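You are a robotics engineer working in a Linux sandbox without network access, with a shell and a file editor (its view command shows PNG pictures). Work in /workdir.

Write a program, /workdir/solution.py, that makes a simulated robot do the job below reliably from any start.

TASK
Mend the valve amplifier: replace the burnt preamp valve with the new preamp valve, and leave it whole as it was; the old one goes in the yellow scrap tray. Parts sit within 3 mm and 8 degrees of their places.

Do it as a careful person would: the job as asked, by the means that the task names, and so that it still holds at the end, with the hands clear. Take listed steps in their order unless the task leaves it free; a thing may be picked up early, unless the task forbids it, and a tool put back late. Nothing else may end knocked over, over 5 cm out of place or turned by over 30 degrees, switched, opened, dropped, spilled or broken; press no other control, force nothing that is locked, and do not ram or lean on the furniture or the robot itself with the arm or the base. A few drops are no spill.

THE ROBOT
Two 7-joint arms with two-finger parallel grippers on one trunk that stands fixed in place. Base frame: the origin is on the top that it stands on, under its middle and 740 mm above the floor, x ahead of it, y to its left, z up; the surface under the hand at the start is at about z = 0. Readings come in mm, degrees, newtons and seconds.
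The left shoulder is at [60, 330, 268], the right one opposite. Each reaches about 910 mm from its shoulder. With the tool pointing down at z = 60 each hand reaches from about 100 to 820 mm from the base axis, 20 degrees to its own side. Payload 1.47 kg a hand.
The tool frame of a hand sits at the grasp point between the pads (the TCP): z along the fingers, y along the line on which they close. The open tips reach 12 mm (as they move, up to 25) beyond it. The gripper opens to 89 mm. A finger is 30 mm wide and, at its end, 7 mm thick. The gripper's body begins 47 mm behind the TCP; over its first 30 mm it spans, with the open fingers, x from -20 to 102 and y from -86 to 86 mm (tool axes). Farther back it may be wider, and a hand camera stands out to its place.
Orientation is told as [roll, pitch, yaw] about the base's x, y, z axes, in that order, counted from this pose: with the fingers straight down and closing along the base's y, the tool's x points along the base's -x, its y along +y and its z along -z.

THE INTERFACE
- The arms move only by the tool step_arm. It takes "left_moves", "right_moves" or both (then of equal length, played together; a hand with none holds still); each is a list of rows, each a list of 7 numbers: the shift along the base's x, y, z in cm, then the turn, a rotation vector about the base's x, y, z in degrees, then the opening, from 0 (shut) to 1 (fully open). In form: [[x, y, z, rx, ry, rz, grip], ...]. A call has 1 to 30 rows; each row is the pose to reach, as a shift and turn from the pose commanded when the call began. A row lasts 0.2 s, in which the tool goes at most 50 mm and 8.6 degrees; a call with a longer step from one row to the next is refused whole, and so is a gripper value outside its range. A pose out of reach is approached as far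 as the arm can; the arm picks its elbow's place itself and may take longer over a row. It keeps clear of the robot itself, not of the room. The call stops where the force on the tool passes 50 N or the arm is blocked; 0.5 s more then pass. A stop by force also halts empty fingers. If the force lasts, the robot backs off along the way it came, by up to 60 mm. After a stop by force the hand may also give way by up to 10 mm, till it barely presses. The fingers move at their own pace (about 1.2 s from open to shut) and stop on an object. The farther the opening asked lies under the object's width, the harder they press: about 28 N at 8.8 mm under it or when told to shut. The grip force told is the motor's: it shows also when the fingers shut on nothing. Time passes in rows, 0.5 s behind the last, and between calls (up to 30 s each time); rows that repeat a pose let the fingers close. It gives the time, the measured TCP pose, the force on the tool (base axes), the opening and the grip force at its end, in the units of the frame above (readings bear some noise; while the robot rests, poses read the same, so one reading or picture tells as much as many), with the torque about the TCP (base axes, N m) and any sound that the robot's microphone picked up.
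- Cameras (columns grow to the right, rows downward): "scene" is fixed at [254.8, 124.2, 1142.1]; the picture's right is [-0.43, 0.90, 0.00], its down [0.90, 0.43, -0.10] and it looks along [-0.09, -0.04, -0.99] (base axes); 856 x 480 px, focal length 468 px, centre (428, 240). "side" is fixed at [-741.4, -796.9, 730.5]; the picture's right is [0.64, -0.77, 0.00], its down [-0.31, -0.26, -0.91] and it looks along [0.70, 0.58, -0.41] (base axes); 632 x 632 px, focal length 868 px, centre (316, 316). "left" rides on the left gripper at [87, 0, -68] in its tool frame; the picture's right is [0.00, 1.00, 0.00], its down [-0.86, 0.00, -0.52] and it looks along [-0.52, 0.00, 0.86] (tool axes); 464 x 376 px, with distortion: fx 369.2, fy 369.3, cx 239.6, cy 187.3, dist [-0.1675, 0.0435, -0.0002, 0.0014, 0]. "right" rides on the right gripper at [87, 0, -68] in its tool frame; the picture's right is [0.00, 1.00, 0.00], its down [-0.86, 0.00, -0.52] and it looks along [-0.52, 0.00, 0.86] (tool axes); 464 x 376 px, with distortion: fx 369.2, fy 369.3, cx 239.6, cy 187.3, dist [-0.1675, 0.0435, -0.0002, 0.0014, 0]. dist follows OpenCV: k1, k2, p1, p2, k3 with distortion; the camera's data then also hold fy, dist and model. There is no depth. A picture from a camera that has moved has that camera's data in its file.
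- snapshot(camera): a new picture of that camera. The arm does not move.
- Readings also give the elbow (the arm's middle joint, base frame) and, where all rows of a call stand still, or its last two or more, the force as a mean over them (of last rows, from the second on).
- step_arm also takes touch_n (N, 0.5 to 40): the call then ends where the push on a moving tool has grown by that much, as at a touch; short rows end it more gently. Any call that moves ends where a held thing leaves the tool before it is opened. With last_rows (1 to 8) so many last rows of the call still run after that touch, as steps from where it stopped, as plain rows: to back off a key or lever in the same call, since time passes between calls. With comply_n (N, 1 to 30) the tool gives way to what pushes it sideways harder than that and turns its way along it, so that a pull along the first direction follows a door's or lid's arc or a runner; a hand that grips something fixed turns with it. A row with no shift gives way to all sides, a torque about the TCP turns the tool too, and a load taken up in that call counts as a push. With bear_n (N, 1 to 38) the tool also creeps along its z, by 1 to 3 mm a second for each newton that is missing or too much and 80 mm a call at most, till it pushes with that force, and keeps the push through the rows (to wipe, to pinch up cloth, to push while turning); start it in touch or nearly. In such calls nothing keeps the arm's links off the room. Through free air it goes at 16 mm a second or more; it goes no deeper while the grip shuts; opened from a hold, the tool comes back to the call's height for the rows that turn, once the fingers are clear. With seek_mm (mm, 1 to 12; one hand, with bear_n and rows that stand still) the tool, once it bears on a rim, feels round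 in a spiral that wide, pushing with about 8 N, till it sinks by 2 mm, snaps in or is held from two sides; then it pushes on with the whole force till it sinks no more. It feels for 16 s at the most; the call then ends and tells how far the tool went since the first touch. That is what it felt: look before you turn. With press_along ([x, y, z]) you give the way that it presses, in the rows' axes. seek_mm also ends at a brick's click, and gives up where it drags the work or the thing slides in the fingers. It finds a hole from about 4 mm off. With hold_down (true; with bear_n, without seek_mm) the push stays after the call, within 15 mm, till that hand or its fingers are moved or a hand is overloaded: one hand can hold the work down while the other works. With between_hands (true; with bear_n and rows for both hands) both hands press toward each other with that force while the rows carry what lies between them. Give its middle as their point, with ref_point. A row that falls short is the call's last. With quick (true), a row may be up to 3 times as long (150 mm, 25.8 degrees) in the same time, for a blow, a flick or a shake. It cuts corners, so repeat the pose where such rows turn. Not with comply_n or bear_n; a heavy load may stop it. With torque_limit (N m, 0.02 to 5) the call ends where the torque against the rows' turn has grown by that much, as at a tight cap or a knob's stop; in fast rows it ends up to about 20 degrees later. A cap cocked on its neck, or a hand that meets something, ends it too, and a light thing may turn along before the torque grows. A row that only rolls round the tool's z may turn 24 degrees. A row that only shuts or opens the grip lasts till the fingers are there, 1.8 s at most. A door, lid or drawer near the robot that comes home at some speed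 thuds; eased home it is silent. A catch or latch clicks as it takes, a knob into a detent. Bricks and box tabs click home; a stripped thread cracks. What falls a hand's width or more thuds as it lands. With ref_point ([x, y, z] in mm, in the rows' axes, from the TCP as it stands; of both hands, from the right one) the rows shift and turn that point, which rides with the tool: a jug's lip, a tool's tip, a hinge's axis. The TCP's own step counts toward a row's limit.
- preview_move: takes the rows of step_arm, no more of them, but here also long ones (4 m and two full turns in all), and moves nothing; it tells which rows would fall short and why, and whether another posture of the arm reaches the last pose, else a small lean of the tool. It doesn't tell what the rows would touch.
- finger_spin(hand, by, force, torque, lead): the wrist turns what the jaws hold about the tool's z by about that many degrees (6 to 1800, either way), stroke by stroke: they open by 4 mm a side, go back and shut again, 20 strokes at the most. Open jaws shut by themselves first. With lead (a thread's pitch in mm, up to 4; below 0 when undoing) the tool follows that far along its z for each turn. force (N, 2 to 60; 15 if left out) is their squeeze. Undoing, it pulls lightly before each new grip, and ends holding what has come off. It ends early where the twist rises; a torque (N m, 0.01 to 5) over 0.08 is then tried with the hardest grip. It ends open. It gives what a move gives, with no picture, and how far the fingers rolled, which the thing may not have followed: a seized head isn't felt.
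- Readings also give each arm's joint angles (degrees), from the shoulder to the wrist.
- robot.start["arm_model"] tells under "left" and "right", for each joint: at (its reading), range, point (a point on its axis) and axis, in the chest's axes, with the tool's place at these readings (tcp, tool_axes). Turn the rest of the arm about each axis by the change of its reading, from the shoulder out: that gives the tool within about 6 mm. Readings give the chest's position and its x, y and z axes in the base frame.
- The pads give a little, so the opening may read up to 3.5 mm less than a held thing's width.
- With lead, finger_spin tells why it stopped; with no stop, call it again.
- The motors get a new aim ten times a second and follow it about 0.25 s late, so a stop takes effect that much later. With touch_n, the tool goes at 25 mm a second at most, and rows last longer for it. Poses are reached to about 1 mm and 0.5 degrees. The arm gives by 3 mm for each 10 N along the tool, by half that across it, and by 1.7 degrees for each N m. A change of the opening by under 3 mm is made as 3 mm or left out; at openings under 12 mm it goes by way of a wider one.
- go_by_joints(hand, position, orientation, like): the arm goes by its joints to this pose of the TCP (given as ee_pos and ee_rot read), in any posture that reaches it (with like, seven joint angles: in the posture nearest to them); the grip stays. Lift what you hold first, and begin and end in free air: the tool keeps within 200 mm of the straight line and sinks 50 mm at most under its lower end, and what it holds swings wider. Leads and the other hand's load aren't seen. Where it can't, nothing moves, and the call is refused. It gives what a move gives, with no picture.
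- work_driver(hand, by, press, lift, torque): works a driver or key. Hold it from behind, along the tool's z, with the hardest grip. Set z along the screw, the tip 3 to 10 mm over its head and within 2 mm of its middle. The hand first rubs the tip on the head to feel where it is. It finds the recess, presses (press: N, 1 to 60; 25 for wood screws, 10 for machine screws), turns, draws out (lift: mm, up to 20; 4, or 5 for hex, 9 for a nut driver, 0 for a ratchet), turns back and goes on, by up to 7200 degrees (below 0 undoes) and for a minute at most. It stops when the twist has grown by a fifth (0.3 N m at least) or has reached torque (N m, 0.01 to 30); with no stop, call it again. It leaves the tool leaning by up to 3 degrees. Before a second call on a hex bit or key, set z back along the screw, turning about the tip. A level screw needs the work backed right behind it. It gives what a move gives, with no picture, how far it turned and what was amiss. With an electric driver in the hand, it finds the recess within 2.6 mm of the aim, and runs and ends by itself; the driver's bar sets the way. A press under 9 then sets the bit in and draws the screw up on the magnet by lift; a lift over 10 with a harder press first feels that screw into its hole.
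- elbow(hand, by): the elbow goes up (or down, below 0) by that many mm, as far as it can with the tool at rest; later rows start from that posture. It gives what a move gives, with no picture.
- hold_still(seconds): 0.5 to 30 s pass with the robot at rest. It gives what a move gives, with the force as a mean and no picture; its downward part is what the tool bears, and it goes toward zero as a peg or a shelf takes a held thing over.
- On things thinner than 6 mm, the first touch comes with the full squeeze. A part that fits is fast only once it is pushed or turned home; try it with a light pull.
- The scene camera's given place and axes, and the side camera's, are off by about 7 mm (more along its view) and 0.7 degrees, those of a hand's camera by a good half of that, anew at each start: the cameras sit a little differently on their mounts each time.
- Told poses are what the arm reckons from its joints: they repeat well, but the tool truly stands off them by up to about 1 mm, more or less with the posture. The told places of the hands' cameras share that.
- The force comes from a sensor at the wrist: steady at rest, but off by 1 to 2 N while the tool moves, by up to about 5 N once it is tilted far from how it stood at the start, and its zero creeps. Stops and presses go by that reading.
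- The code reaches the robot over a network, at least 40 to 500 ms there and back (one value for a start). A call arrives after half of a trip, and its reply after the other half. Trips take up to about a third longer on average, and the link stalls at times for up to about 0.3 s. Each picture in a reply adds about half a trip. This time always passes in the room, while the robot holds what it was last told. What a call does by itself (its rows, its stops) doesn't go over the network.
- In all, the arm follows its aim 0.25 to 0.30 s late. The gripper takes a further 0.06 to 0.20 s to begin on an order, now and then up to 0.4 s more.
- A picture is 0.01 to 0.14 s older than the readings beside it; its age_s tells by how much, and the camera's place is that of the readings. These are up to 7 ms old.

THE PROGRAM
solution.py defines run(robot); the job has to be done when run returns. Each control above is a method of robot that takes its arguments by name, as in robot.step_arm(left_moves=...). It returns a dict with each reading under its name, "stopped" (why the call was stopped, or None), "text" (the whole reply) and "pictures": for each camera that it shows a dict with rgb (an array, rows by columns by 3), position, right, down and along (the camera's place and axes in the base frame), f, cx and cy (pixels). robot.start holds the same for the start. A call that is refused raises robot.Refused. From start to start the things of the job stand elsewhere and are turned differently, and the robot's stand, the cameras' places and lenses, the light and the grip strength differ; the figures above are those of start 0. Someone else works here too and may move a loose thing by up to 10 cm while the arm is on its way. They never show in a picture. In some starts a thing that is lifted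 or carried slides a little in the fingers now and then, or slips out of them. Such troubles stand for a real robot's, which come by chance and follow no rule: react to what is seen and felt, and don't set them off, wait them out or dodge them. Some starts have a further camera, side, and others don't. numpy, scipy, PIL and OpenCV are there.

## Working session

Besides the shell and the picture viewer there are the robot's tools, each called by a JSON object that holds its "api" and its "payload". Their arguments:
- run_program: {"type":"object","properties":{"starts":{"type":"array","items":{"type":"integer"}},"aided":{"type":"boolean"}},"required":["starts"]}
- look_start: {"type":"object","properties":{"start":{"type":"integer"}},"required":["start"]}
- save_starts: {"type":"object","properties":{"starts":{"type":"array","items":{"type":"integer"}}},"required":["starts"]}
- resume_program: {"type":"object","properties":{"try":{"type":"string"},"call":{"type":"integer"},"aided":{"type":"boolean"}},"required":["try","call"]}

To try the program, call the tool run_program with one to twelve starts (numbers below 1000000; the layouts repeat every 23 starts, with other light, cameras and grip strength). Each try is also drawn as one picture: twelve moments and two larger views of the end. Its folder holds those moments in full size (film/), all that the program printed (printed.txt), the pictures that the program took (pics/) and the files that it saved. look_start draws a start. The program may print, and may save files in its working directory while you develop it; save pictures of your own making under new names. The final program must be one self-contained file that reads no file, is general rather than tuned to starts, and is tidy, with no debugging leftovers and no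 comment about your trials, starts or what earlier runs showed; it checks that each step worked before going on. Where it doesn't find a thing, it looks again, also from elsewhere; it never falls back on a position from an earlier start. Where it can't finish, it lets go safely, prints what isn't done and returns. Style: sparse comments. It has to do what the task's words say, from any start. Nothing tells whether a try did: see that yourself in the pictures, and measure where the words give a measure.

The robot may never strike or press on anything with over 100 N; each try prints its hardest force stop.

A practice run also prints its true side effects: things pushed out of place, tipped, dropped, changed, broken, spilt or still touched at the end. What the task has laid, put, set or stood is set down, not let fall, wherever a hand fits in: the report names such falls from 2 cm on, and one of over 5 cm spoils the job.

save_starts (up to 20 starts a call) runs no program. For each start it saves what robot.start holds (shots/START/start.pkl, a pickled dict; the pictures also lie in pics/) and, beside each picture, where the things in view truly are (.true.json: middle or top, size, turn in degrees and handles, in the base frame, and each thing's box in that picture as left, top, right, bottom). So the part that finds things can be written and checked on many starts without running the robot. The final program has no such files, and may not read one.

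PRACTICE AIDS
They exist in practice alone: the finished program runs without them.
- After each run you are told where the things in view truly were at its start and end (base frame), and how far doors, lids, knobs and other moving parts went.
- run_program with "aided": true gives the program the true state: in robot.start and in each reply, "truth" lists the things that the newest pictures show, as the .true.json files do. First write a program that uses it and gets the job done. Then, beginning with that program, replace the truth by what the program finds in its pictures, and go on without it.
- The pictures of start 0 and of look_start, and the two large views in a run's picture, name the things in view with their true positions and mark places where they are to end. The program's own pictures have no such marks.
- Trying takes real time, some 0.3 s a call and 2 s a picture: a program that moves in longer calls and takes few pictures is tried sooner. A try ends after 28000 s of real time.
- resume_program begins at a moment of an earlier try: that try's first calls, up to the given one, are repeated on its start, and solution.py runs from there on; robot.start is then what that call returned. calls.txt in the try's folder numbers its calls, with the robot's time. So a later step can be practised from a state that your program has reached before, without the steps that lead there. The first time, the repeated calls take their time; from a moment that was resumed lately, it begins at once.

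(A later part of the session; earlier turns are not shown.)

```bash
cd /workdir/dev; ls; pgrep -af train2; for s in 10 12 13; do echo "=== $s"; cat /workdir/runs/039_start$s/log.txt | tail -80; done
```

```text
a1.py
a2.py
a3.py
a4.py
a5.py
arm.py
base.py
cagesets.py
cam.py
cases.py
dbg.py
ds.py
e1.py
e2.py
e3.py
e4.py
e5.py
fin.py
hook_drop.py
hook_topple.py
kin.py
labels.py
lg.sh
ls.sh
mk.sh
mont.py
old
p1_core.py
p1_looks.py
p2_view.py
p3_room.py
p3_sparts.py
p3_tfind.py
p4_job.py
p5_steps.py
q.py
res.sh
rodlab.py
signs.py
sub.py
summ.py
t_cage.py
t_clut.py
t_fit.py
t_gauge.py
t_l5.py
t_map.py
t_mount.py
t_opt.py
t_pitch.py
t_reach.py
t_stripe.py
t_up.py
t_yaw.py
train1.py
train2.py
10786 sh -c python3 train2.py v 3 > /tmp/train_v.txt 2>&1; python3 train2.py s 2 > /tmp/train_s.txt 2>&1; python3 train2.py o 2 > /tmp/train_o.txt 2>&1
=== 10
refit cage 3 [-1.79  1.21 -0.   -0.   -0.    4.89] 0.61 | T [166.0, 651.0, 33.0] -115.0 90
handle 37 0.59195644 [207. 633.   0.]
refit cage 3 [-2.62 -0.32  0.   -0.   -0.    4.18] 0.21 | T [166.0, 651.0, 33.0] -115.0 90
198 step l t 323.9 [222.4, 625.9, 79.2] [-0.3, 60.0, -25.4] F [-0.3, 0.1, 0.3] M [-0.03, -0.07, -0.01] w 68.0 J [-57, 19, 26, 133, -53, 83, 160]  
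grasp 0.23 68 [221.51 625.49  37.  ] [ 13.14  59.   -22.76]
199 snap cage_over
refit cage 1 [ 0.24 -1.   -0.   -0.   -0.   -0.06] 0.58 | T [166.0, 651.0, 33.0] -115.0 90
200 step l t 325.1 [221.5, 625.0, 79.2] [-0.3, 59.9, -25.4] F [-0.4, -0.2, 0.3] M [0.0, -0.07, -0.05] w 68.0 J [-57, 19, 26, 134, -53, 83, 160]  
201 step l t 327.8 [221.6, 624.8, 37.3] [-0.3, 59.9, -25.4] F [-0.3, -0.2, 0.5] M [-0.02, -0.09, -0.05] w 68.0 J [-55, 27, 23, 132, -56, 80, 165] {'touch_n': 4} 
202 step l t 329.7 [221.5, 624.8, 37.4] [-0.3, 59.9, -25.4] F [-0.3, -0.5, 0.4] M [0.13, 0.0, -0.08] w 51.9 J [-55, 27, 23, 132, -56, 80, 165]  
203 step l t 332.2 [220.5, 625.0, 63.0] [-0.1, 59.8, -25.3] F [-0.3, 0.2, -2.9] M [-0.09, -0.18, -0.01] w 51.9 J [-56, 22, 24, 134, -54, 81, 162]  
205 step l t 334.6 [190.9, 638.8, 143.2] [-0.1, 14.3, -25.2] F [0.2, -0.6, 0.2] M [0.08, 0.0, -0.01] w 15.3 J [-69, -18, 10, 150, -14, 49, 104]  ['stopped in row 7 (left hand): the held thing left the tool; the commanded pose is now the measured one']
TROUBLE the arm was stopped on its way | T [177.0, 650.0, 33.0] -115.0 90
206 step l t 337.4 [191.1, 638.2, 243.3] [0.0, 14.4, -25.2] F [-0.2, -0.4, 0.0] M [0.05, -0.03, -0.01] w 0.0 J [-67, -26, 8, 140, -11, 67, 99]  
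208 step l t 340.5 [177.6, 508.8, 369.0] [-0.1, -0.1, 24.9] F [-0.1, -0.3, 0.2] M [0.03, -0.02, 0.0] w 0.0 J [-75, -51, 9, 132, 7, 98, 136]  
209 snap cage_far
211 step l t 342.8 [92.2, 662.2, 368.2] [0.1, -0.1, -15.2] F [0.0, -0.4, 0.4] M [0.06, 0.0, 0.01] w 0.0 J [-67, -28, -12, 119, -5, 87, 86]  
212 snap cage_far
214 step l t 346.6 [214.6, 737.5, 368.8] [-0.1, -0.1, -105.0] F [-0.3, -0.1, 0.4] M [0.0, -0.05, 0.01] w 0.0 J [-48, -8, -19, 102, -2, 85, 8]  
215 snap cage_far
handle 104 0.2770387 [198. 606.   0.]
refit cage 3 [  4.09   5.76   0.    -0.     0.   -12.72] 0.12 | T [177.0, 650.0, 33.0] -115.0 90
handle 164.0 0.31025082 [177. 576.   0.]
refit cage 3 [-2.09 -3.49 -0.   -0.    0.   -1.58] 0.15 | T [177.0, 650.0, 33.0] -115.0 90
handle 37 0.60967845 [219. 633.   0.]
refit cage 3 [-2.22 -0.57 -0.   -0.   -0.    4.69] 0.67 | T [177.0, 650.0, 33.0] -115.0 90
handle 37 0.60967845 [219. 633.   0.]
refit cage 3 [-2.71 -1.78  0.   -0.    0.    3.41] 0.24 | T [177.0, 650.0, 33.0] -115.0 90
216 step l t 351.5 [214.5, 737.5, 368.7] [-0.1, -0.1, -105.0] F [-0.2, -0.3, 0.4] M [0.03, -0.05, 0.01] w 68.0 J [-48, -8, -19, 102, -2, 85, 8]  
218 step l t 355.6 [233.2, 623.5, 78.6] [0.0, 60.2, -25.4] F [-0.2, -0.1, 0.4] M [-0.02, -0.07, -0.02] w 68.0 J [-40, 19, 10, 132, -49, 80, 158]  
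grasp 0.22 68 [233.07 623.69  37.  ] [ 13.24  58.98 -22.94]
219 snap cage_over
refit cage 1 [ 0.01 -0.74 -0.   -0.   -0.   -0.07] 0.55 | T [177.0, 650.0, 33.0] -115.0 90
220 step l t 357.0 [233.0, 623.8, 139.4] [0.1, 60.0, -25.4] F [-0.6, -0.2, 0.9] M [-0.05, -0.13, -0.06] w 68.0 J [-40, 9, 10, 133, -46, 85, 151]  
222 step l t 360.4 [163.7, 520.8, 368.7] [0.2, 0.0, 24.8] F [-0.1, -0.1, 0.5] M [0.01, -0.02, 0.02] w 68.0 J [-50, -50, -5, 132, -4, 97, 150]  
223 snap cage_far
225 step l t 362.4 [75.5, 647.2, 368.6] [-0.1, 0.2, -0.1] F [0.0, -0.3, 0.5] M [0.05, 0.0, 0.01] w 68.0 J [-42, -36, -29, 121, -17, 92, 112]  
226 snap cage_far
228 step l t 366.5 [200.9, 749.2, 369.1] [0.1, 0.1, -105.0] F [-0.2, -0.4, 0.5] M [0.05, -0.05, 0.01] w 68.0 J [-5, -14, -57, 100, -11, 86, 13]  
229 snap cage_far
handle 104 0.27379864 [195. 606.   0.]
refit cage 3 [ -1.17  -4.95   0.    -0.     0.   -12.36] 0.1 | T [177.0, 650.0, 33.0] -115.0 90
handle 164.0 0.1990192 [174. 585.   0.]
handle 37 0.5911892 [219. 630.   0.]
refit cage 3 [-3.22  1.39 -0.   -0.   -0.   -3.37] 0.65 | T [177.0, 650.0, 33.0] -115.0 90
handle 37 0.5911892 [219. 630.   0.]
refit cage 3 [-1.9   0.28  0.   -0.   -0.    5.26] 0.16 | T [177.0, 650.0, 33.0] -115.0 90
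230 elbo l t 369.4 [200.6, 749.2, 368.9] [0.1, 0.1, -105.0] F [0.0, 0.0, 0.5] M [0.01, -0.01, 0.0] w 68.0 J [-25, -9, -41, 101, -6, 85, 8] {'by': 120} ['left hand out of reach, approached as far as the arm can: row 1']
232 step l t 373.5 [232.7, 623.9, 79.2] [0.0, 60.0, -25.4] F [-0.5, -0.3, 0.3] M [-0.01, -0.08, -0.07] w 68.0 J [-19, 18, -11, 133, -44, 75, 154]  
grasp 0.23 68 [232.77 624.08  37.  ] [ 13.27  58.98 -22.99]
233 snap cage_over
refit cage 1 [ 1.03  0.2  -0.   -0.   -0.   -0.15] 0.49 | T [177.0, 650.0, 33.0] -115.0 90
234 step l t 374.7 [232.8, 623.8, 79.3] [0.0, 59.9, -25.5] F [-0.4, -0.2, 0.3] M [-0.01, -0.08, -0.06] w 68.0 J [-19, 18, -11, 133, -44, 75, 154]  
235 step l t 377.3 [232.9, 624.3, 37.5] [0.0, 59.9, -25.5] F [-0.2, 0.0, 0.4] M [-0.02, -0.08, -0.03] w 68.0 J [-20, 25, -11, 132, -45, 70, 157] {'touch_n': 4} 
236 step l t 379.3 [232.8, 624.2, 37.5] [0.0, 59.9, -25.5] F [-0.8, -0.3, 1.4] M [-0.03, -0.15, -0.14] w 51.9 J [-20, 25, -11, 132, -45, 70, 157]  
237 step l t 381.7 [233.0, 624.1, 62.6] [0.0, 59.6, -25.4] F [-0.2, -0.3, -2.4] M [-0.04, -0.21, -0.05] w 51.9 J [-19, 21, -11, 133, -44, 73, 155]  
239 step l t 385.4 [161.1, 653.3, 143.1] [0.2, -29.8, -25.3] F [-0.2, -0.5, -2.4] M [0.11, 0.09, 0.05] w 51.9 J [-20, -24, -66, 144, 7, 55, 66]  
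240 step l t 388.0 [161.3, 653.6, 120.3] [0.2, -29.8, -25.3] F [0.0, -0.1, -2.2] M [0.08, 0.12, 0.03] w 51.9 J [-16, -20, -71, 146, 10, 51, 62] {'touch_n': 2} ["stopped in row 10 (left hand): the force on the tool changed by as much as was asked; the commanded pose now lies on the row's line, as far along as t"]
241 step l t 389.2 [161.3, 653.7, 120.4] [0.2, -29.8, -25.3] F [0.1, -0.2, 0.6] M [0.04, 0.04, 0.03] w 63.6 J [-16, -20, -71, 146, 10, 51, 62]  
242 step l t 390.8 [161.1, 653.3, 162.5] [0.2, -29.7, -25.3] F [0.0, -0.2, 0.5] M [0.03, 0.03, 0.01] w 63.6 J [-24, -25, -62, 143, 6, 58, 69]  
243 elbo l t 392.0 [161.2, 653.4, 162.4] [0.2, -29.7, -25.3] F [-0.3, 0.0, 0.6] M [0.01, 0.0, 0.02] w 63.6 J [-38, -17, -48, 143, 16, 60, 60] {'by': 120} ['left hand out of reach, approached as far as the arm can: row 1']
245 step l t 394.8 [151.1, 521.7, 368.2] [0.0, 0.1, 25.1] F [0.0, 0.1, 0.6] M [-0.03, 0.0, 0.02] w 63.6 J [-64, -50, 0, 133, 0, 97, 140]  
246 snap cage_far
248 step l t 397.2 [66.7, 674.5, 368.6] [0.1, 0.0, -15.0] F [0.1, -0.3, 0.4] M [0.03, 0.02, 0.0] w 63.6 J [-53, -29, -26, 117, -12, 88, 89]  
249 snap cage_far
251 step l t 401.0 [189.3, 750.1, 368.4] [-0.1, -0.1, -104.9] F [-0.1, -0.1, 0.5] M [0.0, -0.03, 0.0] w 63.6 J [-31, -9, -37, 101, -5, 85, 6]  
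252 snap cage_far
handle 104 0.90898645 [201. 636.   0.]
refit cage 3 [-0.17 -1.01 -0.    0.    0.    0.4 ] 0.89 | T [201.0, 635.0, 55.0] -116.0 0
handle 164.0 0.26054645 [162. 648.   0.]
refit cage 3 [-4.48 -3.32  0.    0.   -0.   -4.56] 0.09 | T [201.0, 635.0, 55.0] -116.0 0
handle 37 0.29258367 [243. 621.   0.]
refit cage 3 [ 5.41 -1.07  0.    0.   -0.    0.68] 0.19 | T [201.0, 635.0, 55.0] -116.0 0
handle 37 0.29258367 [243. 621.   0.]
refit cage 3 [ 4.31  8.67  0.    0.   -0.   -5.27] 0.12 | T [201.0, 635.0, 55.0] -116.0 0
TROUBLE the cage is out of reach | T [201.0, 635.0, 55.0] -116.0 0
253 step l t 404.1 [189.2, 750.0, 368.4] [-0.1, -0.1, -104.8] F [-0.1, -0.3, 0.4] M [0.03, -0.03, 0.01] w 63.6 J [-31, -9, -37, 101, -5, 85, 7]  
TROUBLE the cage is out of reach | T [201.0, 635.0, 55.0] -116.0 0
254 step l t 405.0 [189.2, 750.0, 368.4] [-0.1, -0.1, -104.8] F [-0.2, -0.1, 0.4] M [0.0, -0.04, 0.01] w 63.6 J [-31, -9, -37, 101, -5, 85, 7]  
255 step l t 405.8 [189.2, 750.0, 368.5] [-0.1, -0.1, -104.8] F [-0.1, -0.2, 0.5] M [0.02, -0.02, 0.01] w 63.6 J [-31, -9, -37, 101, -5, 85, 7]  
=== 12
TROUBLE the arm was stopped on its way | T [188.0, 512.0, 33.0] -109.0 90
222 step l t 387.3 [259.8, 405.4, 260.3] [-0.1, -0.3, 72.0] F [0.7, 0.4, -0.5] M [-0.06, 0.12, 0.01] w 0.0 J [-14, -56, -3, 153, -3, 82, -124]  
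224 step l t 389.8 [207.9, 311.4, 379.9] [-0.1, 0.1, 59.9] F [0.8, 0.6, -0.5] M [-0.09, 0.13, 0.0] w 0.0 J [-7, -62, 5, 134, 5, 107, -123]  
225 snap cage_far
227 step l t 394.3 [362.7, 379.8, 379.9] [0.1, 0.2, 164.9] F [0.6, 0.6, -0.4] M [-0.09, 0.11, 0.02] w 0.0 J [-49, -37, 25, 120, 15, 93, -42]  
228 snap cage_far
230 step l t 399.2 [230.0, 507.2, 380.2] [-0.2, -0.2, -75.0] F [0.9, 0.3, -0.6] M [-0.04, 0.15, 0.01] w 0.0 J [-89, -49, 23, 126, 17, 100, 33]  
231 snap cage_far
handle 104 0.32211602 [147. 477.   0.]
refit cage 3 [-1.93 -3.12 -0.    0.   -0.   10.22] 0.12 | T [188.0, 512.0, 33.0] -109.0 90
handle 164.0 0.25979722 [150. 435.   0.]
refit cage 3 [ 0.48 -2.55 -0.   -0.    0.    1.95] 0.12 | T [188.0, 512.0, 33.0] -109.0 90
handle 37 0.46505547 [144. 528.   0.]
refit cage 3 [ 2.69 -2.16  0.    0.    0.    0.42] 0.13 | T [188.0, 512.0, 33.0] -109.0 90
handle 37 0.46505547 [144. 528.   0.]
refit cage 3 [ 3.29 -1.94 -0.   -0.    0.    3.03] 0.56 | T [188.0, 512.0, 33.0] -109.0 90
232 step l t 403.3 [230.0, 507.1, 380.1] [-0.3, -0.2, -75.0] F [0.9, 0.5, -0.6] M [-0.07, 0.15, 0.01] w 68.0 J [-89, -49, 23, 126, 17, 100, 33]  
234 step l t 408.6 [129.9, 532.6, 79.1] [0.4, 60.0, 161.4] F [1.0, 0.3, -0.5] M [-0.04, 0.01, 0.04] w 68.0 J [-19, -23, -97, 158, 22, 63, -146]  
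grasp 0.37 68 [130.01 532.65  37.  ] [-81.51  13.62 141.18]
235 snap cage_over
refit cage 1 [-1.45 -1.08 -0.   -0.    0.   -0.87] 0.46 | T [188.0, 512.0, 33.0] -109.0 90
236 step l t 410.4 [129.5, 533.1, 139.7] [-0.1, 59.9, 161.0] F [0.9, 0.5, -0.7] M [-0.06, -0.05, 0.01] w 68.0 J [-47, -28, -69, 158, 20, 72, -137]  
237 elbo l t 411.9 [129.6, 533.1, 139.4] [0.0, 60.0, 161.0] F [0.9, 0.5, -0.5] M [-0.06, -0.01, 0.02] w 68.0 J [-68, -14, -47, 157, 32, 79, -149] {'by': 120} ['left hand out of reach, approached as far as the arm can: row 1']
239 step l t 415.6 [126.8, 460.0, 405.4] [-0.1, 0.0, 110.0] F [0.6, 0.7, -0.6] M [-0.1, 0.11, 0.02] w 68.0 J [-64, -59, 0, 129, 0, 109, -134]  
240 snap cage_far
242 step l t 418.2 [243.9, 421.0, 379.0] [-0.2, -0.1, 119.7] F [0.5, 0.6, -0.5] M [-0.1, 0.08, 0.01] w 68.0 J [-66, -56, 18, 130, 15, 103, -112]  
243 snap cage_far
245 step l t 423.3 [240.5, 605.4, 380.6] [0.0, -0.4, -120.1] F [0.6, 0.2, -0.6] M [-0.02, 0.1, 0.02] w 68.0 J [-116, -39, 38, 116, 23, 96, -22]  
246 snap cage_far
handle 104 0.2594086 [144. 501.   0.]
refit cage 3 [ 2.6  10.05 -0.    0.   -0.    3.11] 0.15 | T [188.0, 512.0, 33.0] -109.0 90
handle 164.0 0.20008874 [147. 486.   0.]
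refit cage 3 [ -2.93 -10.32  -0.     0.    -0.     1.72] 0.13 | T [188.0, 512.0, 33.0] -109.0 90
handle 37 0.6631303 [144. 528.   0.]
refit cage 3 [ 2.96 -0.64  0.   -0.    0.    2.65] 0.15 | T [188.0, 512.0, 33.0] -109.0 90
handle 37 0.6631303 [144. 528.   0.]
refit cage 3 [ 2.42 -2.63 -0.    0.    0.    2.62] 0.51 | T [188.0, 512.0, 33.0] -109.0 90
247 elbo l t 427.8 [239.8, 605.8, 379.7] [-0.1, -0.2, -120.1] F [0.5, 0.5, -0.5] M [-0.07, 0.09, 0.03] w 68.0 J [-88, -30, 22, 117, 10, 91, -8] {'by': 120} ['left hand out of reach, approached as far as the arm can: row 1']
249 step l t 432.2 [129.2, 532.0, 78.9] [0.1, 60.0, 160.8] F [0.6, 0.5, -0.4] M [-0.05, -0.02, 0.03] w 68.0 J [-64, 4, -49, 155, 43, 77, -166]  
grasp 0.23 68 [129.15 532.01  37.  ] [-81.32  13.88 140.86]
250 snap cage_over
refit cage 1 [-0.38 -0.75 -0.   -0.    0.   -0.07] 0.52 | T [188.0, 512.0, 33.0] -109.0 90
251 step l t 433.8 [129.3, 531.9, 79.0] [0.2, 59.9, 160.9] F [0.7, 0.5, -0.4] M [-0.04, -0.01, 0.03] w 68.0 J [-64, 4, -48, 155, 43, 77, -166]  
252 step l t 436.5 [129.2, 532.6, 37.7] [0.2, 59.9, 160.9] F [0.6, 0.3, -0.4] M [-0.02, -0.02, 0.05] w 68.0 J [-74, 16, -36, 153, 50, 75, -175] {'touch_n': 4} 
253 step l t 438.6 [129.2, 532.3, 37.8] [0.2, 59.9, 160.9] F [0.6, 0.5, -0.6] M [0.09, -0.03, 0.05] w 52.0 J [-74, 16, -36, 153, 50, 75, -175]  
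254 step l t 441.2 [129.2, 532.0, 63.0] [-0.2, 59.8, 160.6] F [0.7, 0.3, -3.6] M [0.03, 0.13, 0.05] w 52.0 J [-73, 8, -38, 155, 45, 76, -169]  
255 elbo l t 442.3 [129.2, 532.2, 62.8] [-0.1, 59.8, 160.6] F [0.6, 0.4, -3.6] M [0.02, 0.13, 0.04] w 52.0 J [-73, 8, -38, 155, 45, 76, -169] {'by': 120} ['left hand out of reach, approached as far as the arm can: row 1']
257 step l t 446.5 [256.8, 569.1, 143.4] [0.0, -29.9, 160.6] F [-0.2, 0.7, -3.3] M [-0.06, 0.08, 0.02] w 52.0 J [-82, -15, 46, 144, -15, 63, -48]  
258 step l t 449.5 [256.8, 569.1, 118.1] [0.0, -30.0, 160.6] F [0.4, 0.2, -2.7] M [-0.02, 0.04, -0.01] w 52.0 J [-83, -10, 48, 145, -19, 60, -44] {'touch_n': 2} ["stopped in row 11 (left hand): the force on the tool changed by as much as was asked; the commanded pose now lies on the row's line, as far along as t"]
259 step l t 450.8 [256.9, 569.2, 118.2] [0.1, -30.0, 160.6] F [0.3, 0.6, -0.4] M [-0.06, 0.07, 0.01] w 63.5 J [-83, -10, 48, 145, -19, 60, -44]  
260 step l t 452.6 [257.2, 568.4, 160.4] [0.0, -30.0, 160.6] F [0.2, 0.4, -0.6] M [-0.02, 0.09, 0.0] w 63.5 J [-80, -17, 44, 143, -14, 66, -50]  
261 elbo l t 453.9 [257.2, 568.4, 160.2] [0.0, -30.0, 160.6] F [0.2, 0.6, -0.5] M [-0.06, 0.09, 0.01] w 63.5 J [-65, -14, 30, 143, -18, 67, -46] {'by': 120} ['left hand out of reach, approached as far as the arm can: row 1']
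263 step l t 458.1 [277.0, 674.5, 379.9] [-0.1, 0.0, -105.1] F [0.5, 0.3, -0.5] M [-0.05, 0.09, 0.02] w 63.5 J [-79, -13, 18, 105, 4, 87, 13]  
264 snap cage_far
266 step l t 462.9 [344.9, 518.3, 379.5] [0.1, 0.1, 149.9] F [0.5, 0.7, -0.5] M [-0.1, 0.1, 0.02] w 63.5 J [-55, -26, 15, 116, 7, 89, -71]  
267 snap cage_far
269 step l t 466.5 [226.9, 467.5, 380.2] [-0.2, 0.0, 75.0] F [0.6, 0.5, -0.4] M [-0.08, 0.09, 0.02] w 63.5 J [-34, -49, -2, 130, -1, 98, -141]  
270 snap cage_far
handle 104 0.8136857 [252. 570.   0.]
refit cage 3 [-0.45  0.88  0.    0.    0.   -1.29] 0.76 | T [252.0, 570.0, 55.0] -109.0 0
handle 164.0 0.24314316 [243. 537.   0.]
refit cage 3 [ 1.11  4.05 -0.    0.    0.    3.07] 0.08 | T [252.0, 570.0, 55.0] -109.0 0
handle 37 0.24218659 [264. 615.   0.]
refit cage 3 [ 0.01  3.42 -0.   -0.    0.    2.56] 0.09 | T [252.0, 570.0, 55.0] -109.0 0
handle 37 0.24218659 [264. 615.   0.]
refit cage 3 [-1.39  5.17 -0.    0.    0.   -6.44] 0.17 | T [252.0, 570.0, 55.0] -109.0 0
271 step l t 471.7 [227.1, 467.5, 380.2] [-0.2, 0.0, 75.1] F [0.5, 0.5, -0.5] M [-0.07, 0.08, 0.01] w 29.5 J [-34, -49, -2, 130, -1, 98, -141]  
273 step l t 474.6 [251.9, 570.9, 158.2] [0.0, -0.1, 70.8] F [0.5, 0.4, -0.5] M [-0.07, 0.09, 0.02] w 29.5 J [-36, -27, -14, 154, -8, 52, -153]  
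grasp 0.04 30 [251.55 570.88 116.  ] [ 0.   -0.   70.71]
274 snap cage_over
refit cage 1 [ 0.83  0.26  0.   -0.   -0.   -0.1 ] 0.97 | T [252.0, 570.0, 55.0] -109.0 0
275 step l t 476.2 [253.0, 571.0, 158.4] [0.0, -0.1, 70.8] F [0.3, 0.6, -0.4] M [-0.09, 0.07, 0.01] w 29.5 J [-36, -27, -14, 154, -8, 52, -153]  
276 step l t 478.9 [253.0, 571.5, 116.0] [0.0, -0.1, 70.8] F [0.5, 0.5, -0.3] M [-0.09, 0.09, 0.02] w 29.5 J [-36, -22, -16, 158, -8, 43, -153] {'touch_n': 4} 
277 step l t 480.4 [253.0, 571.5, 116.0] [0.0, -0.1, 70.8] F [0.4, 0.1, -0.4] M [0.26, -0.05, 0.01] w 12.0 J [-36, -22, -16, 158, -8, 43, -153]  
278 snap cage_grip
refit cage 1 [-0.16 -0.34  0.    0.   -0.   -0.4 ] 0.7 | T [252.0, 570.0, 55.0] -109.0 0
279 step l t 483.7 [252.4, 572.0, 142.6] [0.0, -0.1, 70.8] F [0.5, 0.4, -0.6] M [-0.06, 0.08, 0.02] w 0.0 J [-36, -25, -15, 156, -8, 49, -153]  ['stopped in row 9 (left hand): the held thing left the tool; the commanded pose is now the measured one']
TROUBLE the cage did not come up | T [253.0, 571.0, 55.0] -109.0 0
280 step l t 486.7 [252.3, 571.6, 242.5] [0.0, -0.1, 70.8] F [0.5, 0.6, -0.6] M [-0.09, 0.09, 0.01] w 0.0 J [-34, -33, -13, 144, -8, 69, -152]  
281 step l t 488.2 [252.9, 571.8, 319.8] [0.1, -0.2, 70.9] F [0.5, 0.5, -0.8] M [-0.07, 0.08, 0.01] w 0.0 J [-34, -34, -12, 131, -7, 81, -153]  
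=== 13
handle 164.0 0.19110115 [180. 591.   0.]
handle 37 0.57394356 [222. 633.   0.]
refit cage 3 [-2.61  0.06 -0.   -0.   -0.   -1.97] 0.59 | T [180.0, 651.0, 33.0] -114.0 90
handle 37 0.57394356 [222. 633.   0.]
refit cage 3 [-2.15 -0.9   0.   -0.   -0.    5.47] 0.16 | T [180.0, 651.0, 33.0] -114.0 90
137 step l t 231.7 [236.4, 626.0, 78.7] [-0.1, 60.0, -24.0] F [-1.0, 0.4, -0.1] M [-0.03, -0.07, 0.0] w 67.6 J [-54, 21, 24, 130, -51, 84, 160]  
grasp 0.23 68 [236.45 625.91  37.  ] [ 12.54  59.09 -21.73]
138 snap cage_over
refit cage 1 [ 2.12  0.64 -0.   -0.   -0.   -0.43] 0.5 | T [180.0, 651.0, 33.0] -114.0 90
139 step l t 232.9 [236.3, 625.8, 78.7] [-0.2, 60.0, -24.2] F [-1.3, 0.6, -0.1] M [-0.05, -0.07, 0.02] w 67.6 J [-54, 21, 24, 130, -51, 84, 160]  
140 step l t 235.5 [236.4, 625.9, 36.7] [-0.2, 60.0, -24.2] F [-1.2, 0.6, 0.0] M [-0.05, -0.08, 0.01] w 67.6 J [-52, 28, 22, 129, -54, 82, 165] {'touch_n': 4} 
141 step l t 237.4 [236.4, 626.0, 36.8] [-0.1, 60.0, -24.2] F [-1.3, 0.1, 0.9] M [0.0, 0.0, 0.06] w 52.0 J [-52, 28, 22, 129, -54, 82, 165]  
142 step l t 239.9 [236.5, 625.8, 62.9] [-0.1, 59.7, -24.2] F [-1.1, 0.5, -3.0] M [-0.12, -0.23, 0.01] w 52.0 J [-53, 24, 22, 130, -52, 82, 162]  
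144 step l t 243.6 [176.3, 650.1, 142.7] [0.0, -29.7, -24.0] F [0.0, 0.4, -2.4] M [-0.04, 0.05, -0.03] w 52.0 J [-64, -10, -21, 144, 28, 59, 53]  
145 step l t 246.6 [176.9, 649.7, 115.8] [-0.1, -30.1, -24.0] F [-0.3, 0.4, -1.9] M [-0.11, 0.09, -0.03] w 52.0 J [-63, -6, -21, 145, 31, 55, 49] {'touch_n': 2} ["stopped in row 12 (left hand): the force on the tool changed by as much as was asked; the commanded pose now lies on the row's line, as far along as t"]
146 step l t 247.8 [177.0, 649.8, 115.9] [0.0, -30.1, -24.0] F [0.1, 0.6, 0.3] M [-0.07, 0.03, -0.04] w 63.6 J [-63, -6, -21, 145, 31, 55, 49]  
147 step l t 249.4 [176.1, 649.3, 157.5] [0.0, -30.1, -24.0] F [0.0, 0.6, 0.5] M [-0.07, 0.04, -0.04] w 63.6 J [-64, -12, -21, 143, 27, 61, 54]  
149 step l t 252.2 [165.7, 522.7, 367.4] [0.1, -0.1, 25.1] F [-0.2, 0.3, 0.3] M [-0.05, -0.02, 0.0] w 63.6 J [-78, -50, 9, 132, 7, 97, 133]  
150 snap cage_far
152 step l t 254.6 [83.6, 676.7, 368.6] [0.0, 0.1, -15.1] F [-0.1, 0.6, 0.4] M [-0.08, -0.02, -0.01] w 63.6 J [-71, -25, -11, 117, -4, 87, 83]  
153 snap cage_far
155 step l t 258.1 [208.4, 743.5, 366.8] [0.0, 0.1, -105.2] F [-0.4, 0.5, 0.3] M [-0.08, -0.06, 0.0] w 63.6 J [-53, -7, -15, 102, -2, 85, 6]  
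156 snap cage_far
handle 104 0.8447549 [180. 648.   0.]
refit cage 3 [ 0.27  0.64  0.   -0.    0.    2.02] 0.84 | T [180.0, 649.0, 55.0] -114.0 0
handle 164.0 0.24926515 [147. 660.   0.]
refit cage 3 [-0.88  3.32 -0.    0.    0.    2.04] 0.1 | T [180.0, 649.0, 55.0] -114.0 0
handle 37 0.28270397 [216. 642.   0.]
refit cage 3 [10.43 -5.64  0.    0.   -0.    2.38] 0.22 | T [180.0, 649.0, 55.0] -114.0 0
handle 37 0.28270397 [216. 642.   0.]
refit cage 3 [ 1.32  3.77  0.   -0.   -0.    1.8 ] 0.14 | T [180.0, 649.0, 55.0] -114.0 0
157 step l t 261.4 [208.2, 743.4, 366.8] [0.0, 0.1, -105.1] F [-0.3, 0.4, 0.3] M [-0.07, -0.05, -0.01] w 29.5 J [-53, -7, -15, 102, -2, 85, 6]  
159 step l t 266.8 [181.3, 653.4, 174.0] [-0.2, 0.1, 58.7] F [-0.3, 0.4, 0.3] M [-0.07, -0.04, 0.0] w 29.5 J [-73, -20, 3, 146, 1, 53, 167]  
160 step l t 267.8 [179.6, 647.9, 157.7] [-0.2, 0.0, 65.9] F [-0.2, 0.3, 0.3] M [-0.04, -0.02, 0.01] w 29.5 J [-74, -20, 5, 149, 2, 50, 174]  
grasp 50.43 30 [180.27 648.64 116.  ] [-0.    0.   66.02]
161 snap cage_over
refit cage 1 [ 1.57 -1.83 -0.   -0.    0.   -2.59] 0.06 | T [240.0, 665.0, 55.0] -114.0 0
162 step l t 269.2 [179.7, 648.3, 217.9] [-0.2, -0.1, 65.9] F [-0.1, 0.6, 0.4] M [-0.09, -0.02, 0.01] w 29.5 J [-74, -24, 4, 142, 2, 62, 174]  
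164 step l t 271.8 [166.2, 523.5, 367.4] [-0.2, -0.1, 24.9] F [-0.2, 0.3, 0.1] M [-0.05, -0.04, 0.01] w 29.5 J [-63, -49, 1, 132, 1, 96, 142]  
165 snap cage_far
167 step l t 273.8 [80.3, 650.5, 367.1] [0.0, -0.1, -0.1] F [-0.3, 0.4, 0.5] M [-0.06, -0.04, 0.0] w 29.5 J [-58, -32, -19, 121, -10, 89, 104]  
168 snap cage_far
170 step l t 278.0 [208.3, 745.1, 368.4] [-0.1, 0.1, -104.9] F [0.0, 0.5, 0.2] M [-0.08, 0.0, 0.0] w 29.5 J [-34, -8, -32, 101, -4, 85, 8]  
171 snap cage_far
handle 104 0.8739511 [246. 666.   0.]
refit cage 3 [-0.25  0.14  0.   -0.    0.    1.47] 0.75 | T [245.0, 667.0, 55.0] -114.0 0
handle 164.0 0.28019938 [243. 696.   0.]
refit cage 3 [ 6.16  1.39  0.    0.    0.   -1.07] 0.12 | T [245.0, 667.0, 55.0] -114.0 0
handle 37 0.2675531 [297. 672.   0.]
refit cage 3 [ 4.41 -8.2  -0.   -0.   -0.    1.63] 0.14 | T [245.0, 667.0, 55.0] -114.0 0
handle 37 0.2675531 [297. 672.   0.]
refit cage 3 [ 3.51  7.76 -0.    0.    0.   -8.95] 0.13 | T [245.0, 667.0, 55.0] -114.0 0
173 step l t 286.1 [240.8, 676.6, 190.9] [0.1, 0.1, 90.4] F [-0.3, 0.5, 0.5] M [-0.08, -0.04, 0.0] w 29.5 J [-12, -18, -47, 136, -16, 58, -139]  
174 step l t 287.8 [245.6, 665.8, 158.0] [0.2, -0.2, 65.6] F [0.0, 0.4, 0.5] M [-0.07, 0.0, 0.01] w 29.5 J [-5, -18, -53, 140, -19, 52, -160]  
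grasp 50.45 30 [245.75 666.14 116.  ] [-0.    0.   65.47]
175 snap cage_over
refit cage 1 [ 1.01  0.2  -0.   -0.    0.    0.03] 0.93 | T [245.0, 667.0, 55.0] -114.0 0
176 step l t 289.0 [246.8, 666.7, 157.7] [0.2, -0.2, 65.6] F [-0.1, 0.4, 0.3] M [-0.06, -0.01, 0.0] w 29.5 J [-5, -18, -53, 140, -19, 52, -160]  
177 step l t 291.6 [246.1, 666.9, 115.8] [0.2, -0.2, 65.6] F [0.0, 0.5, 0.4] M [-0.08, 0.0, 0.01] w 29.5 J [-2, -11, -58, 143, -14, 43, -164] {'touch_n': 4} 
178 step l t 293.0 [246.2, 666.9, 115.8] [0.2, -0.2, 65.6] F [0.5, 0.6, 0.5] M [-0.31, 0.09, 0.01] w 12.0 J [-2, -11, -58, 143, -14, 43, -164]  
179 snap cage_grip
refit cage 1 [ 0.24  0.38  0.   -0.   -0.    0.3 ] 0.57 | T [245.0, 667.0, 55.0] -114.0 0
180 step l t 295.7 [246.4, 666.1, 141.8] [0.2, -0.2, 65.6] F [-0.2, 0.4, -2.7] M [-0.07, -0.02, 0.01] w 12.0 J [-4, -16, -55, 141, -18, 48, -161]  
181 elbo l t 296.9 [246.4, 666.2, 141.5] [0.3, -0.2, 65.6] F [-0.2, 0.5, -2.7] M [-0.08, -0.02, 0.0] w 12.0 J [-21, -11, -39, 142, -10, 47, -167] {'by': 120} ['left hand out of reach, approached as far as the arm can: row 1']
183 step l t 302.0 [134.1, 71.2, 276.0] [0.0, 0.1, 89.9] F [-0.1, 0.5, -2.7] M [-0.07, -0.01, 0.01] w 12.0 J [-6, -75, 43, 139, 44, 105, -68]  
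184 snap cage_up
refit cage 1 [-0.1   0.01  0.43 -0.06  0.37  0.28] 0.6 | T [134.0, 69.0, 216.0] -90.0 1
refit cage 1 [-0.55  0.03  0.7  -0.19  0.58  0.21] 0.62 | T [134.0, 69.0, 216.0] -90.0 1
refit cage 1 [ 0.42 -0.03 -1.21  0.15  3.47 -1.09] 0.56 | T [134.0, 69.0, 216.0] -90.0 1
185 step l t 303.6 [134.3, 71.5, 265.8] [-0.1, 0.1, 89.9] F [-0.2, 0.5, -2.7] M [-0.07, -0.03, 0.0] w 12.0 J [-5, -76, 44, 141, 44, 104, -68]  
186 step l t 308.7 [134.5, 71.5, 200.1] [-0.1, 0.2, 89.9] F [-0.2, 0.4, -2.7] M [-0.06, -0.02, 0.01] w 12.0 J [-2, -81, 52, 150, 52, 99, -69] {'touch_n': 4} 
187 step l t 311.1 [134.8, 72.1, 178.7] [-0.1, 0.1, 89.9] F [0.0, 1.0, -2.8] M [-0.03, -0.02, 0.02] w 12.0 J [-1, -81, 55, 152, 55, 97, -68] {'touch_n': 4} ["stopped in row 9 (left hand): the force on the tool changed by as much as was asked; the commanded pose now lies on the row's line, as far along as th"]
188 step l t 313.7 [135.2, 71.9, 175.0] [-0.2, 0.0, 89.9] F [-1.7, 10.9, 19.9] M [0.2, 0.05, 0.07] w 12.0 J [0, -81, 56, 153, 56, 96, -68] {'bear_n': 22} ['heard: snap']
189 step l t 314.7 [135.2, 71.9, 175.0] [-0.1, 0.0, 90.0] F [-0.2, 6.4, 5.2] M [0.01, -0.13, -0.04] w 12.0 J [0, -81, 56, 153, 56, 96, -68]  
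190 step l t 316.4 [135.2, 72.0, 175.0] [-0.1, 0.0, 90.0] F [-0.1, 0.3, 0.3] M [-0.05, -0.01, 0.0] w 25.6 J [0, -81, 56, 153, 56, 96, -68]  
191 step l t 318.0 [134.8, 71.6, 213.5] [-0.1, 0.0, 90.0] F [0.0, 0.4, 0.2] M [-0.07, 0.0, 0.0] w 25.6 J [-2, -79, 50, 148, 50, 99, -68]  
192 snap cage_home
refit cage 1 [ 0.35  0.48 -0.34  0.    0.   -0.01] 0.89 | T [135.0, 70.0, 115.0] -90.0 0
off [ 0.35  0.48 -0.34] -0.01 0.89 | T [135.0, 70.0, 115.0] -90.0 0
193 step l t 319.8 [135.0, 71.3, 320.2] [-0.1, 0.0, 90.0] F [0.1, 0.4, 0.0] M [-0.06, 0.01, 0.0] w 25.6 J [-7, -71, 39, 132, 39, 108, -67]  
```

```bash
cd /workdir/dev; wc -l p*.py; cat p1_core.py
```

```text
  207 p1_core.py
    9 p1_looks.py
  166 p2_view.py
   85 p3_room.py
  165 p3_sparts.py
  149 p3_tfind.py
  281 p4_job.py
  369 p5_steps.py
 1431 total
import copy
from itertools import product
from operator import itemgetter

import cv2
import numpy as np
from scipy import ndimage
from scipy.spatial.transform import Rotation

UP = np.array([0., 0., 1.])
DOWN = np.diag([-1., 1., -1.])
OPEN = 88.9
DECK = 60.
HOVER = 42.
TALL = 800.
NEAR, WIDE, FAR = (7, 4, 2, 2), (12, 7, 4, 2, 2), (20, 12, 7, 4, 2, 2)
LIGHTER, REDDER, WARMER = np.array([[.3, .5, .2], [.7, -.7, 0], [.7, .1, -.6]])


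class Trouble(Exception):
    pass


def check(good, trouble):
    if not good:
        raise Trouble(trouble)


def unit(v):
    return v / np.linalg.norm(v, axis=-1, keepdims=True)


def spin(rotvec):
    return cv2.Rodrigues(np.radians(np.asarray(rotvec, float)))[0]


def rotvec(M):
    return Rotation.from_matrix(M).as_rotvec(degrees=True)


def wrap(deg):
    return (deg + 180) % 360 - 180


def bearing(v):
    return np.degrees(np.arctan2(v[1], v[0]))


def tool(yaw, pitch=0., roll=0.):
    return spin([0, 0, yaw]) @ spin([0, pitch, 0]) @ spin([roll, 0, 0]) @ DOWN


def swing_twist(T):
    axis = np.cross(-UP, T[:, 2])
    swing = axis / max(np.linalg.norm(axis), 1e-9) * np.degrees(np.arccos(np.clip(-T[2, 2], -1, 1)))
    return swing, bearing((spin(-swing) @ T @ DOWN)[:, 0])


class Pose:
    """A place and axes; called with points of its own frame, it gives them in the outer one."""

    def __init__(self, p=(0, 0, 0), R=np.eye(3)):
        self.p, self.R = np.array(p, float), R

    def __call__(self, points):
        return self.p + np.asarray(points, float) @ self.R.T

    def __matmul__(self, other):
        return Pose(self(other.p), self.R @ other.R)

    def inverse(self):
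        return Pose(-self.p @ self.R, self.R.T)

    def moved(self, x, y, z=0., yaw=0.):
        return self @ Pose([x, y, z], spin([0, 0, yaw]))

    def gap(self, other):
        return np.linalg.norm(self.p - other.p)


class Arm:
    def __init__(self, robot, side):
        self.robot, self.side = robot, side
        start = robot.start
        model, chest = start['arm_model'][side], np.array(start['chest position'])
        self.at, self.limits = np.array(model['at']), np.array(model['range'])
        self.points, self.axes = np.array(model['point']) + chest, unit(np.array(model['axis']))
        self.tcp = np.array(model['tcp']) + chest
        self.tool_axes = Rotation.from_matrix(np.array(model['tool_axes']).T).as_matrix()
        self.shoulder = self.points[0]
        self.grip, self.snaps = OPEN, 0
        self.read(start)
        self.p, self.T = self.pos, self.rot

    def read(self, reply):
        get = lambda key: np.array(reply[f'{self.side}_{key}'], float)
        self.pos, self.force, self.moment = get('ee_pos'), get('contact_force'), get('moment')
        self.rot = tool(*get('ee_rot')[::-1])
        self.width, self.joints = float(get('grip_width')), get('joint angles')
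        self.text, self.stopped = reply['text'], reply.get('stopped')
        self.snaps += 'snap' in self.text

    def forward(self, q):
        M, t, points, axes = np.eye(3), np.zeros(3), [], []
        for point, axis, angle in zip(self.points, self.axes, q - self.at):
            points.append(M @ point + t)
            axes.append(M @ axis)
            Q = spin(axis * angle)
            t, M = t + M @ (point - Q @ point), M @ Q
        return M @ self.tcp + t, M @ self.tool_axes, np.array(points), np.array(axes)

    def wrist_angle(self, p, T):
        return wrap(swing_twist(T)[1] - 180 - bearing(p - self.shoulder))

    def may_reach(self, p, T, wrist_range):
        """A quick test of a pose against the length of the arm and the turn of its wrist."""
        x, y, z = (p - self.shoulder) @ T
        return np.hypot(z - 247, np.hypot(x, y) - 76) < 645 and abs(self.wrist_angle(p, T)) < wrist_range

    def forearm(self, p, T):
        """Points under and beside the wrist and the forearm, with the elbow up."""
        wrist = flange = p - 247 * T[:, 2]
        for _ in range(3):
            span, back = np.linalg.norm(self.shoulder - wrist), unit(self.shoulder - wrist)
            along = np.clip((span ** 2 + 351 ** 2 - 298 ** 2) / (2 * span), -351, 351)
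            rise = along * back + np.sqrt(351 ** 2 - along ** 2) * unit(UP - back[2] * back)
            wrist = flange + 76 * unit(rise - rise @ T[:, 2] * T[:, 2] + 1e-6)
        skin = np.array([[0, 0, -70], *product((-55, 55), (-55, 55), [-40])])
        return (np.r_[[flange], line(wrist, wrist + .7 * rise, 8)][:, None] + skin).reshape(-1, 3)

    def posture(self, p, T):
        """Elbow-up joint angles for a pose, or None."""
        sign = self.axes[0, 2]
        q = np.array([sign * bearing(p - self.shoulder), -20, 0, 130, 0, 90, -sign * self.wrist_angle(p, T)])
        for i in range(45):
            x, M, points, axes = self.forward(q)
            error = np.r_[(p - x) / 300, cv2.Rodrigues(T @ M.T)[0].ravel()]
            J = np.r_[np.cross(axes, x - points).T / 300, axes.T]
            inverse = J.T @ np.linalg.inv(J @ J.T + 1e-4 * np.eye(6))
            relax = -np.radians(q) * [0, 0, .5, 0, .15, 0, 0] * (i < 35)
            dq = inverse @ error + (np.eye(7) - inverse @ J) @ relax
            dq *= min(1, .3 / max(abs(dq).max(), 1e-9))
            q = np.clip(q + np.degrees(dq), self.limits[:, 0] + 3, self.limits[:, 1] - 3)
        return q if np.linalg.norm(error) < 2e-3 else None

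    def twist_to(self, p, T):
        """The turn to a pose that keeps the wrist inside its range, or brings it back there."""
        now = self.joints[6] + wrap(self.wrist_angle(self.p, self.T) - self.joints[6])
        return self.wrist_angle(p, T) - now + wrap(bearing(p - self.shoulder) - bearing(self.p - self.shoulder))

    def path(self, p0, T0, p, T, step, turn, twist=None):
        (s0, w0), (s1, w1) = swing_twist(T0), swing_twist(T)
        twist = wrap(w1 - w0) if twist is None else twist
        n = int(max(np.linalg.norm(p - p0) / step, np.hypot(twist, np.linalg.norm(s1 - s0)) / turn)) + 1
        return [(p0 + (p - p0) * k, spin(s0 + (s1 - s0) * k) @ tool(w0 + twist * k)) for k in np.arange(1, n + 1) / n]

    def rows(self, poses):
        rows, last = [], np.zeros(3)
        for p, T in poses:
            turn = rotvec(T @ self.T.T)
            same = turn + np.array([[0], [-360], [360]]) * unit(turn + 1e-9)
            last = same[np.linalg.norm(same - last, axis=1).argmin()]
            rows.append([*map(float, np.r_[(p - self.p) / 10, last.clip(-399, 399)]), self.grip / OPEN])
        return rows

    def play(self, poses, **options):
        reply = self.robot.step_arm(**{f'{self.side}_moves': self.rows(poses)}, **options)
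        self.read(reply)
        done = not self.stopped and 'out of reach' not in self.text
        p, T = poses[-1]
        self.p = p if np.linalg.norm(self.pos - p) < .8 else self.pos
        self.T = T if np.linalg.norm(rotvec(T @ self.rot.T)) < 1 else self.rot
        return done

    def follow(self, poses, **options):
        return all(self.play(poses[i:i + 22], **options) for i in range(0, len(poses), 22))

    def move(self, p=None, T=None, grip=None, step=25, rest=0, **options):
        self.grip = self.grip if grip is None else float(grip)
        poses = self.path(self.p, self.T, self.p if p is None else p, self.T if T is None else T, step, 7.5)
        return self.follow(poses + poses[-1:] * rest, **options)

    def reaches(self, poses):
        poses = poses[::-1 - len(poses) // 30][::-1]
        try:
            return 'every row is in reach' in self.robot.preview_move(**{f'{self.side}_moves': self.rows(poses)})['text']
        except self.robot.Refused:
            return False

    def raise_elbow(self):
        if abs(self.joints[2]) > 35:
            try:
                self.read(self.robot.elbow(hand=self.side, by=120))
            except self.robot.Refused:
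                pass

    def by_joints(self, p, T, q):
        angles = Rotation.from_matrix(T @ DOWN).as_euler('xyz', degrees=True)
        try:
            reply = self.robot.go_by_joints(hand=self.side, position=[*map(float, p)],
                                            orientation=[*map(float, angles)], like=[*map(float, q)])
        except self.robot.Refused:
            return False
        self.read(reply)
        done = not self.stopped and np.linalg.norm(self.pos - p) < 5
        self.p, self.T = (np.array(p, float), T) if done else (self.pos, self.rot)
        return done
```

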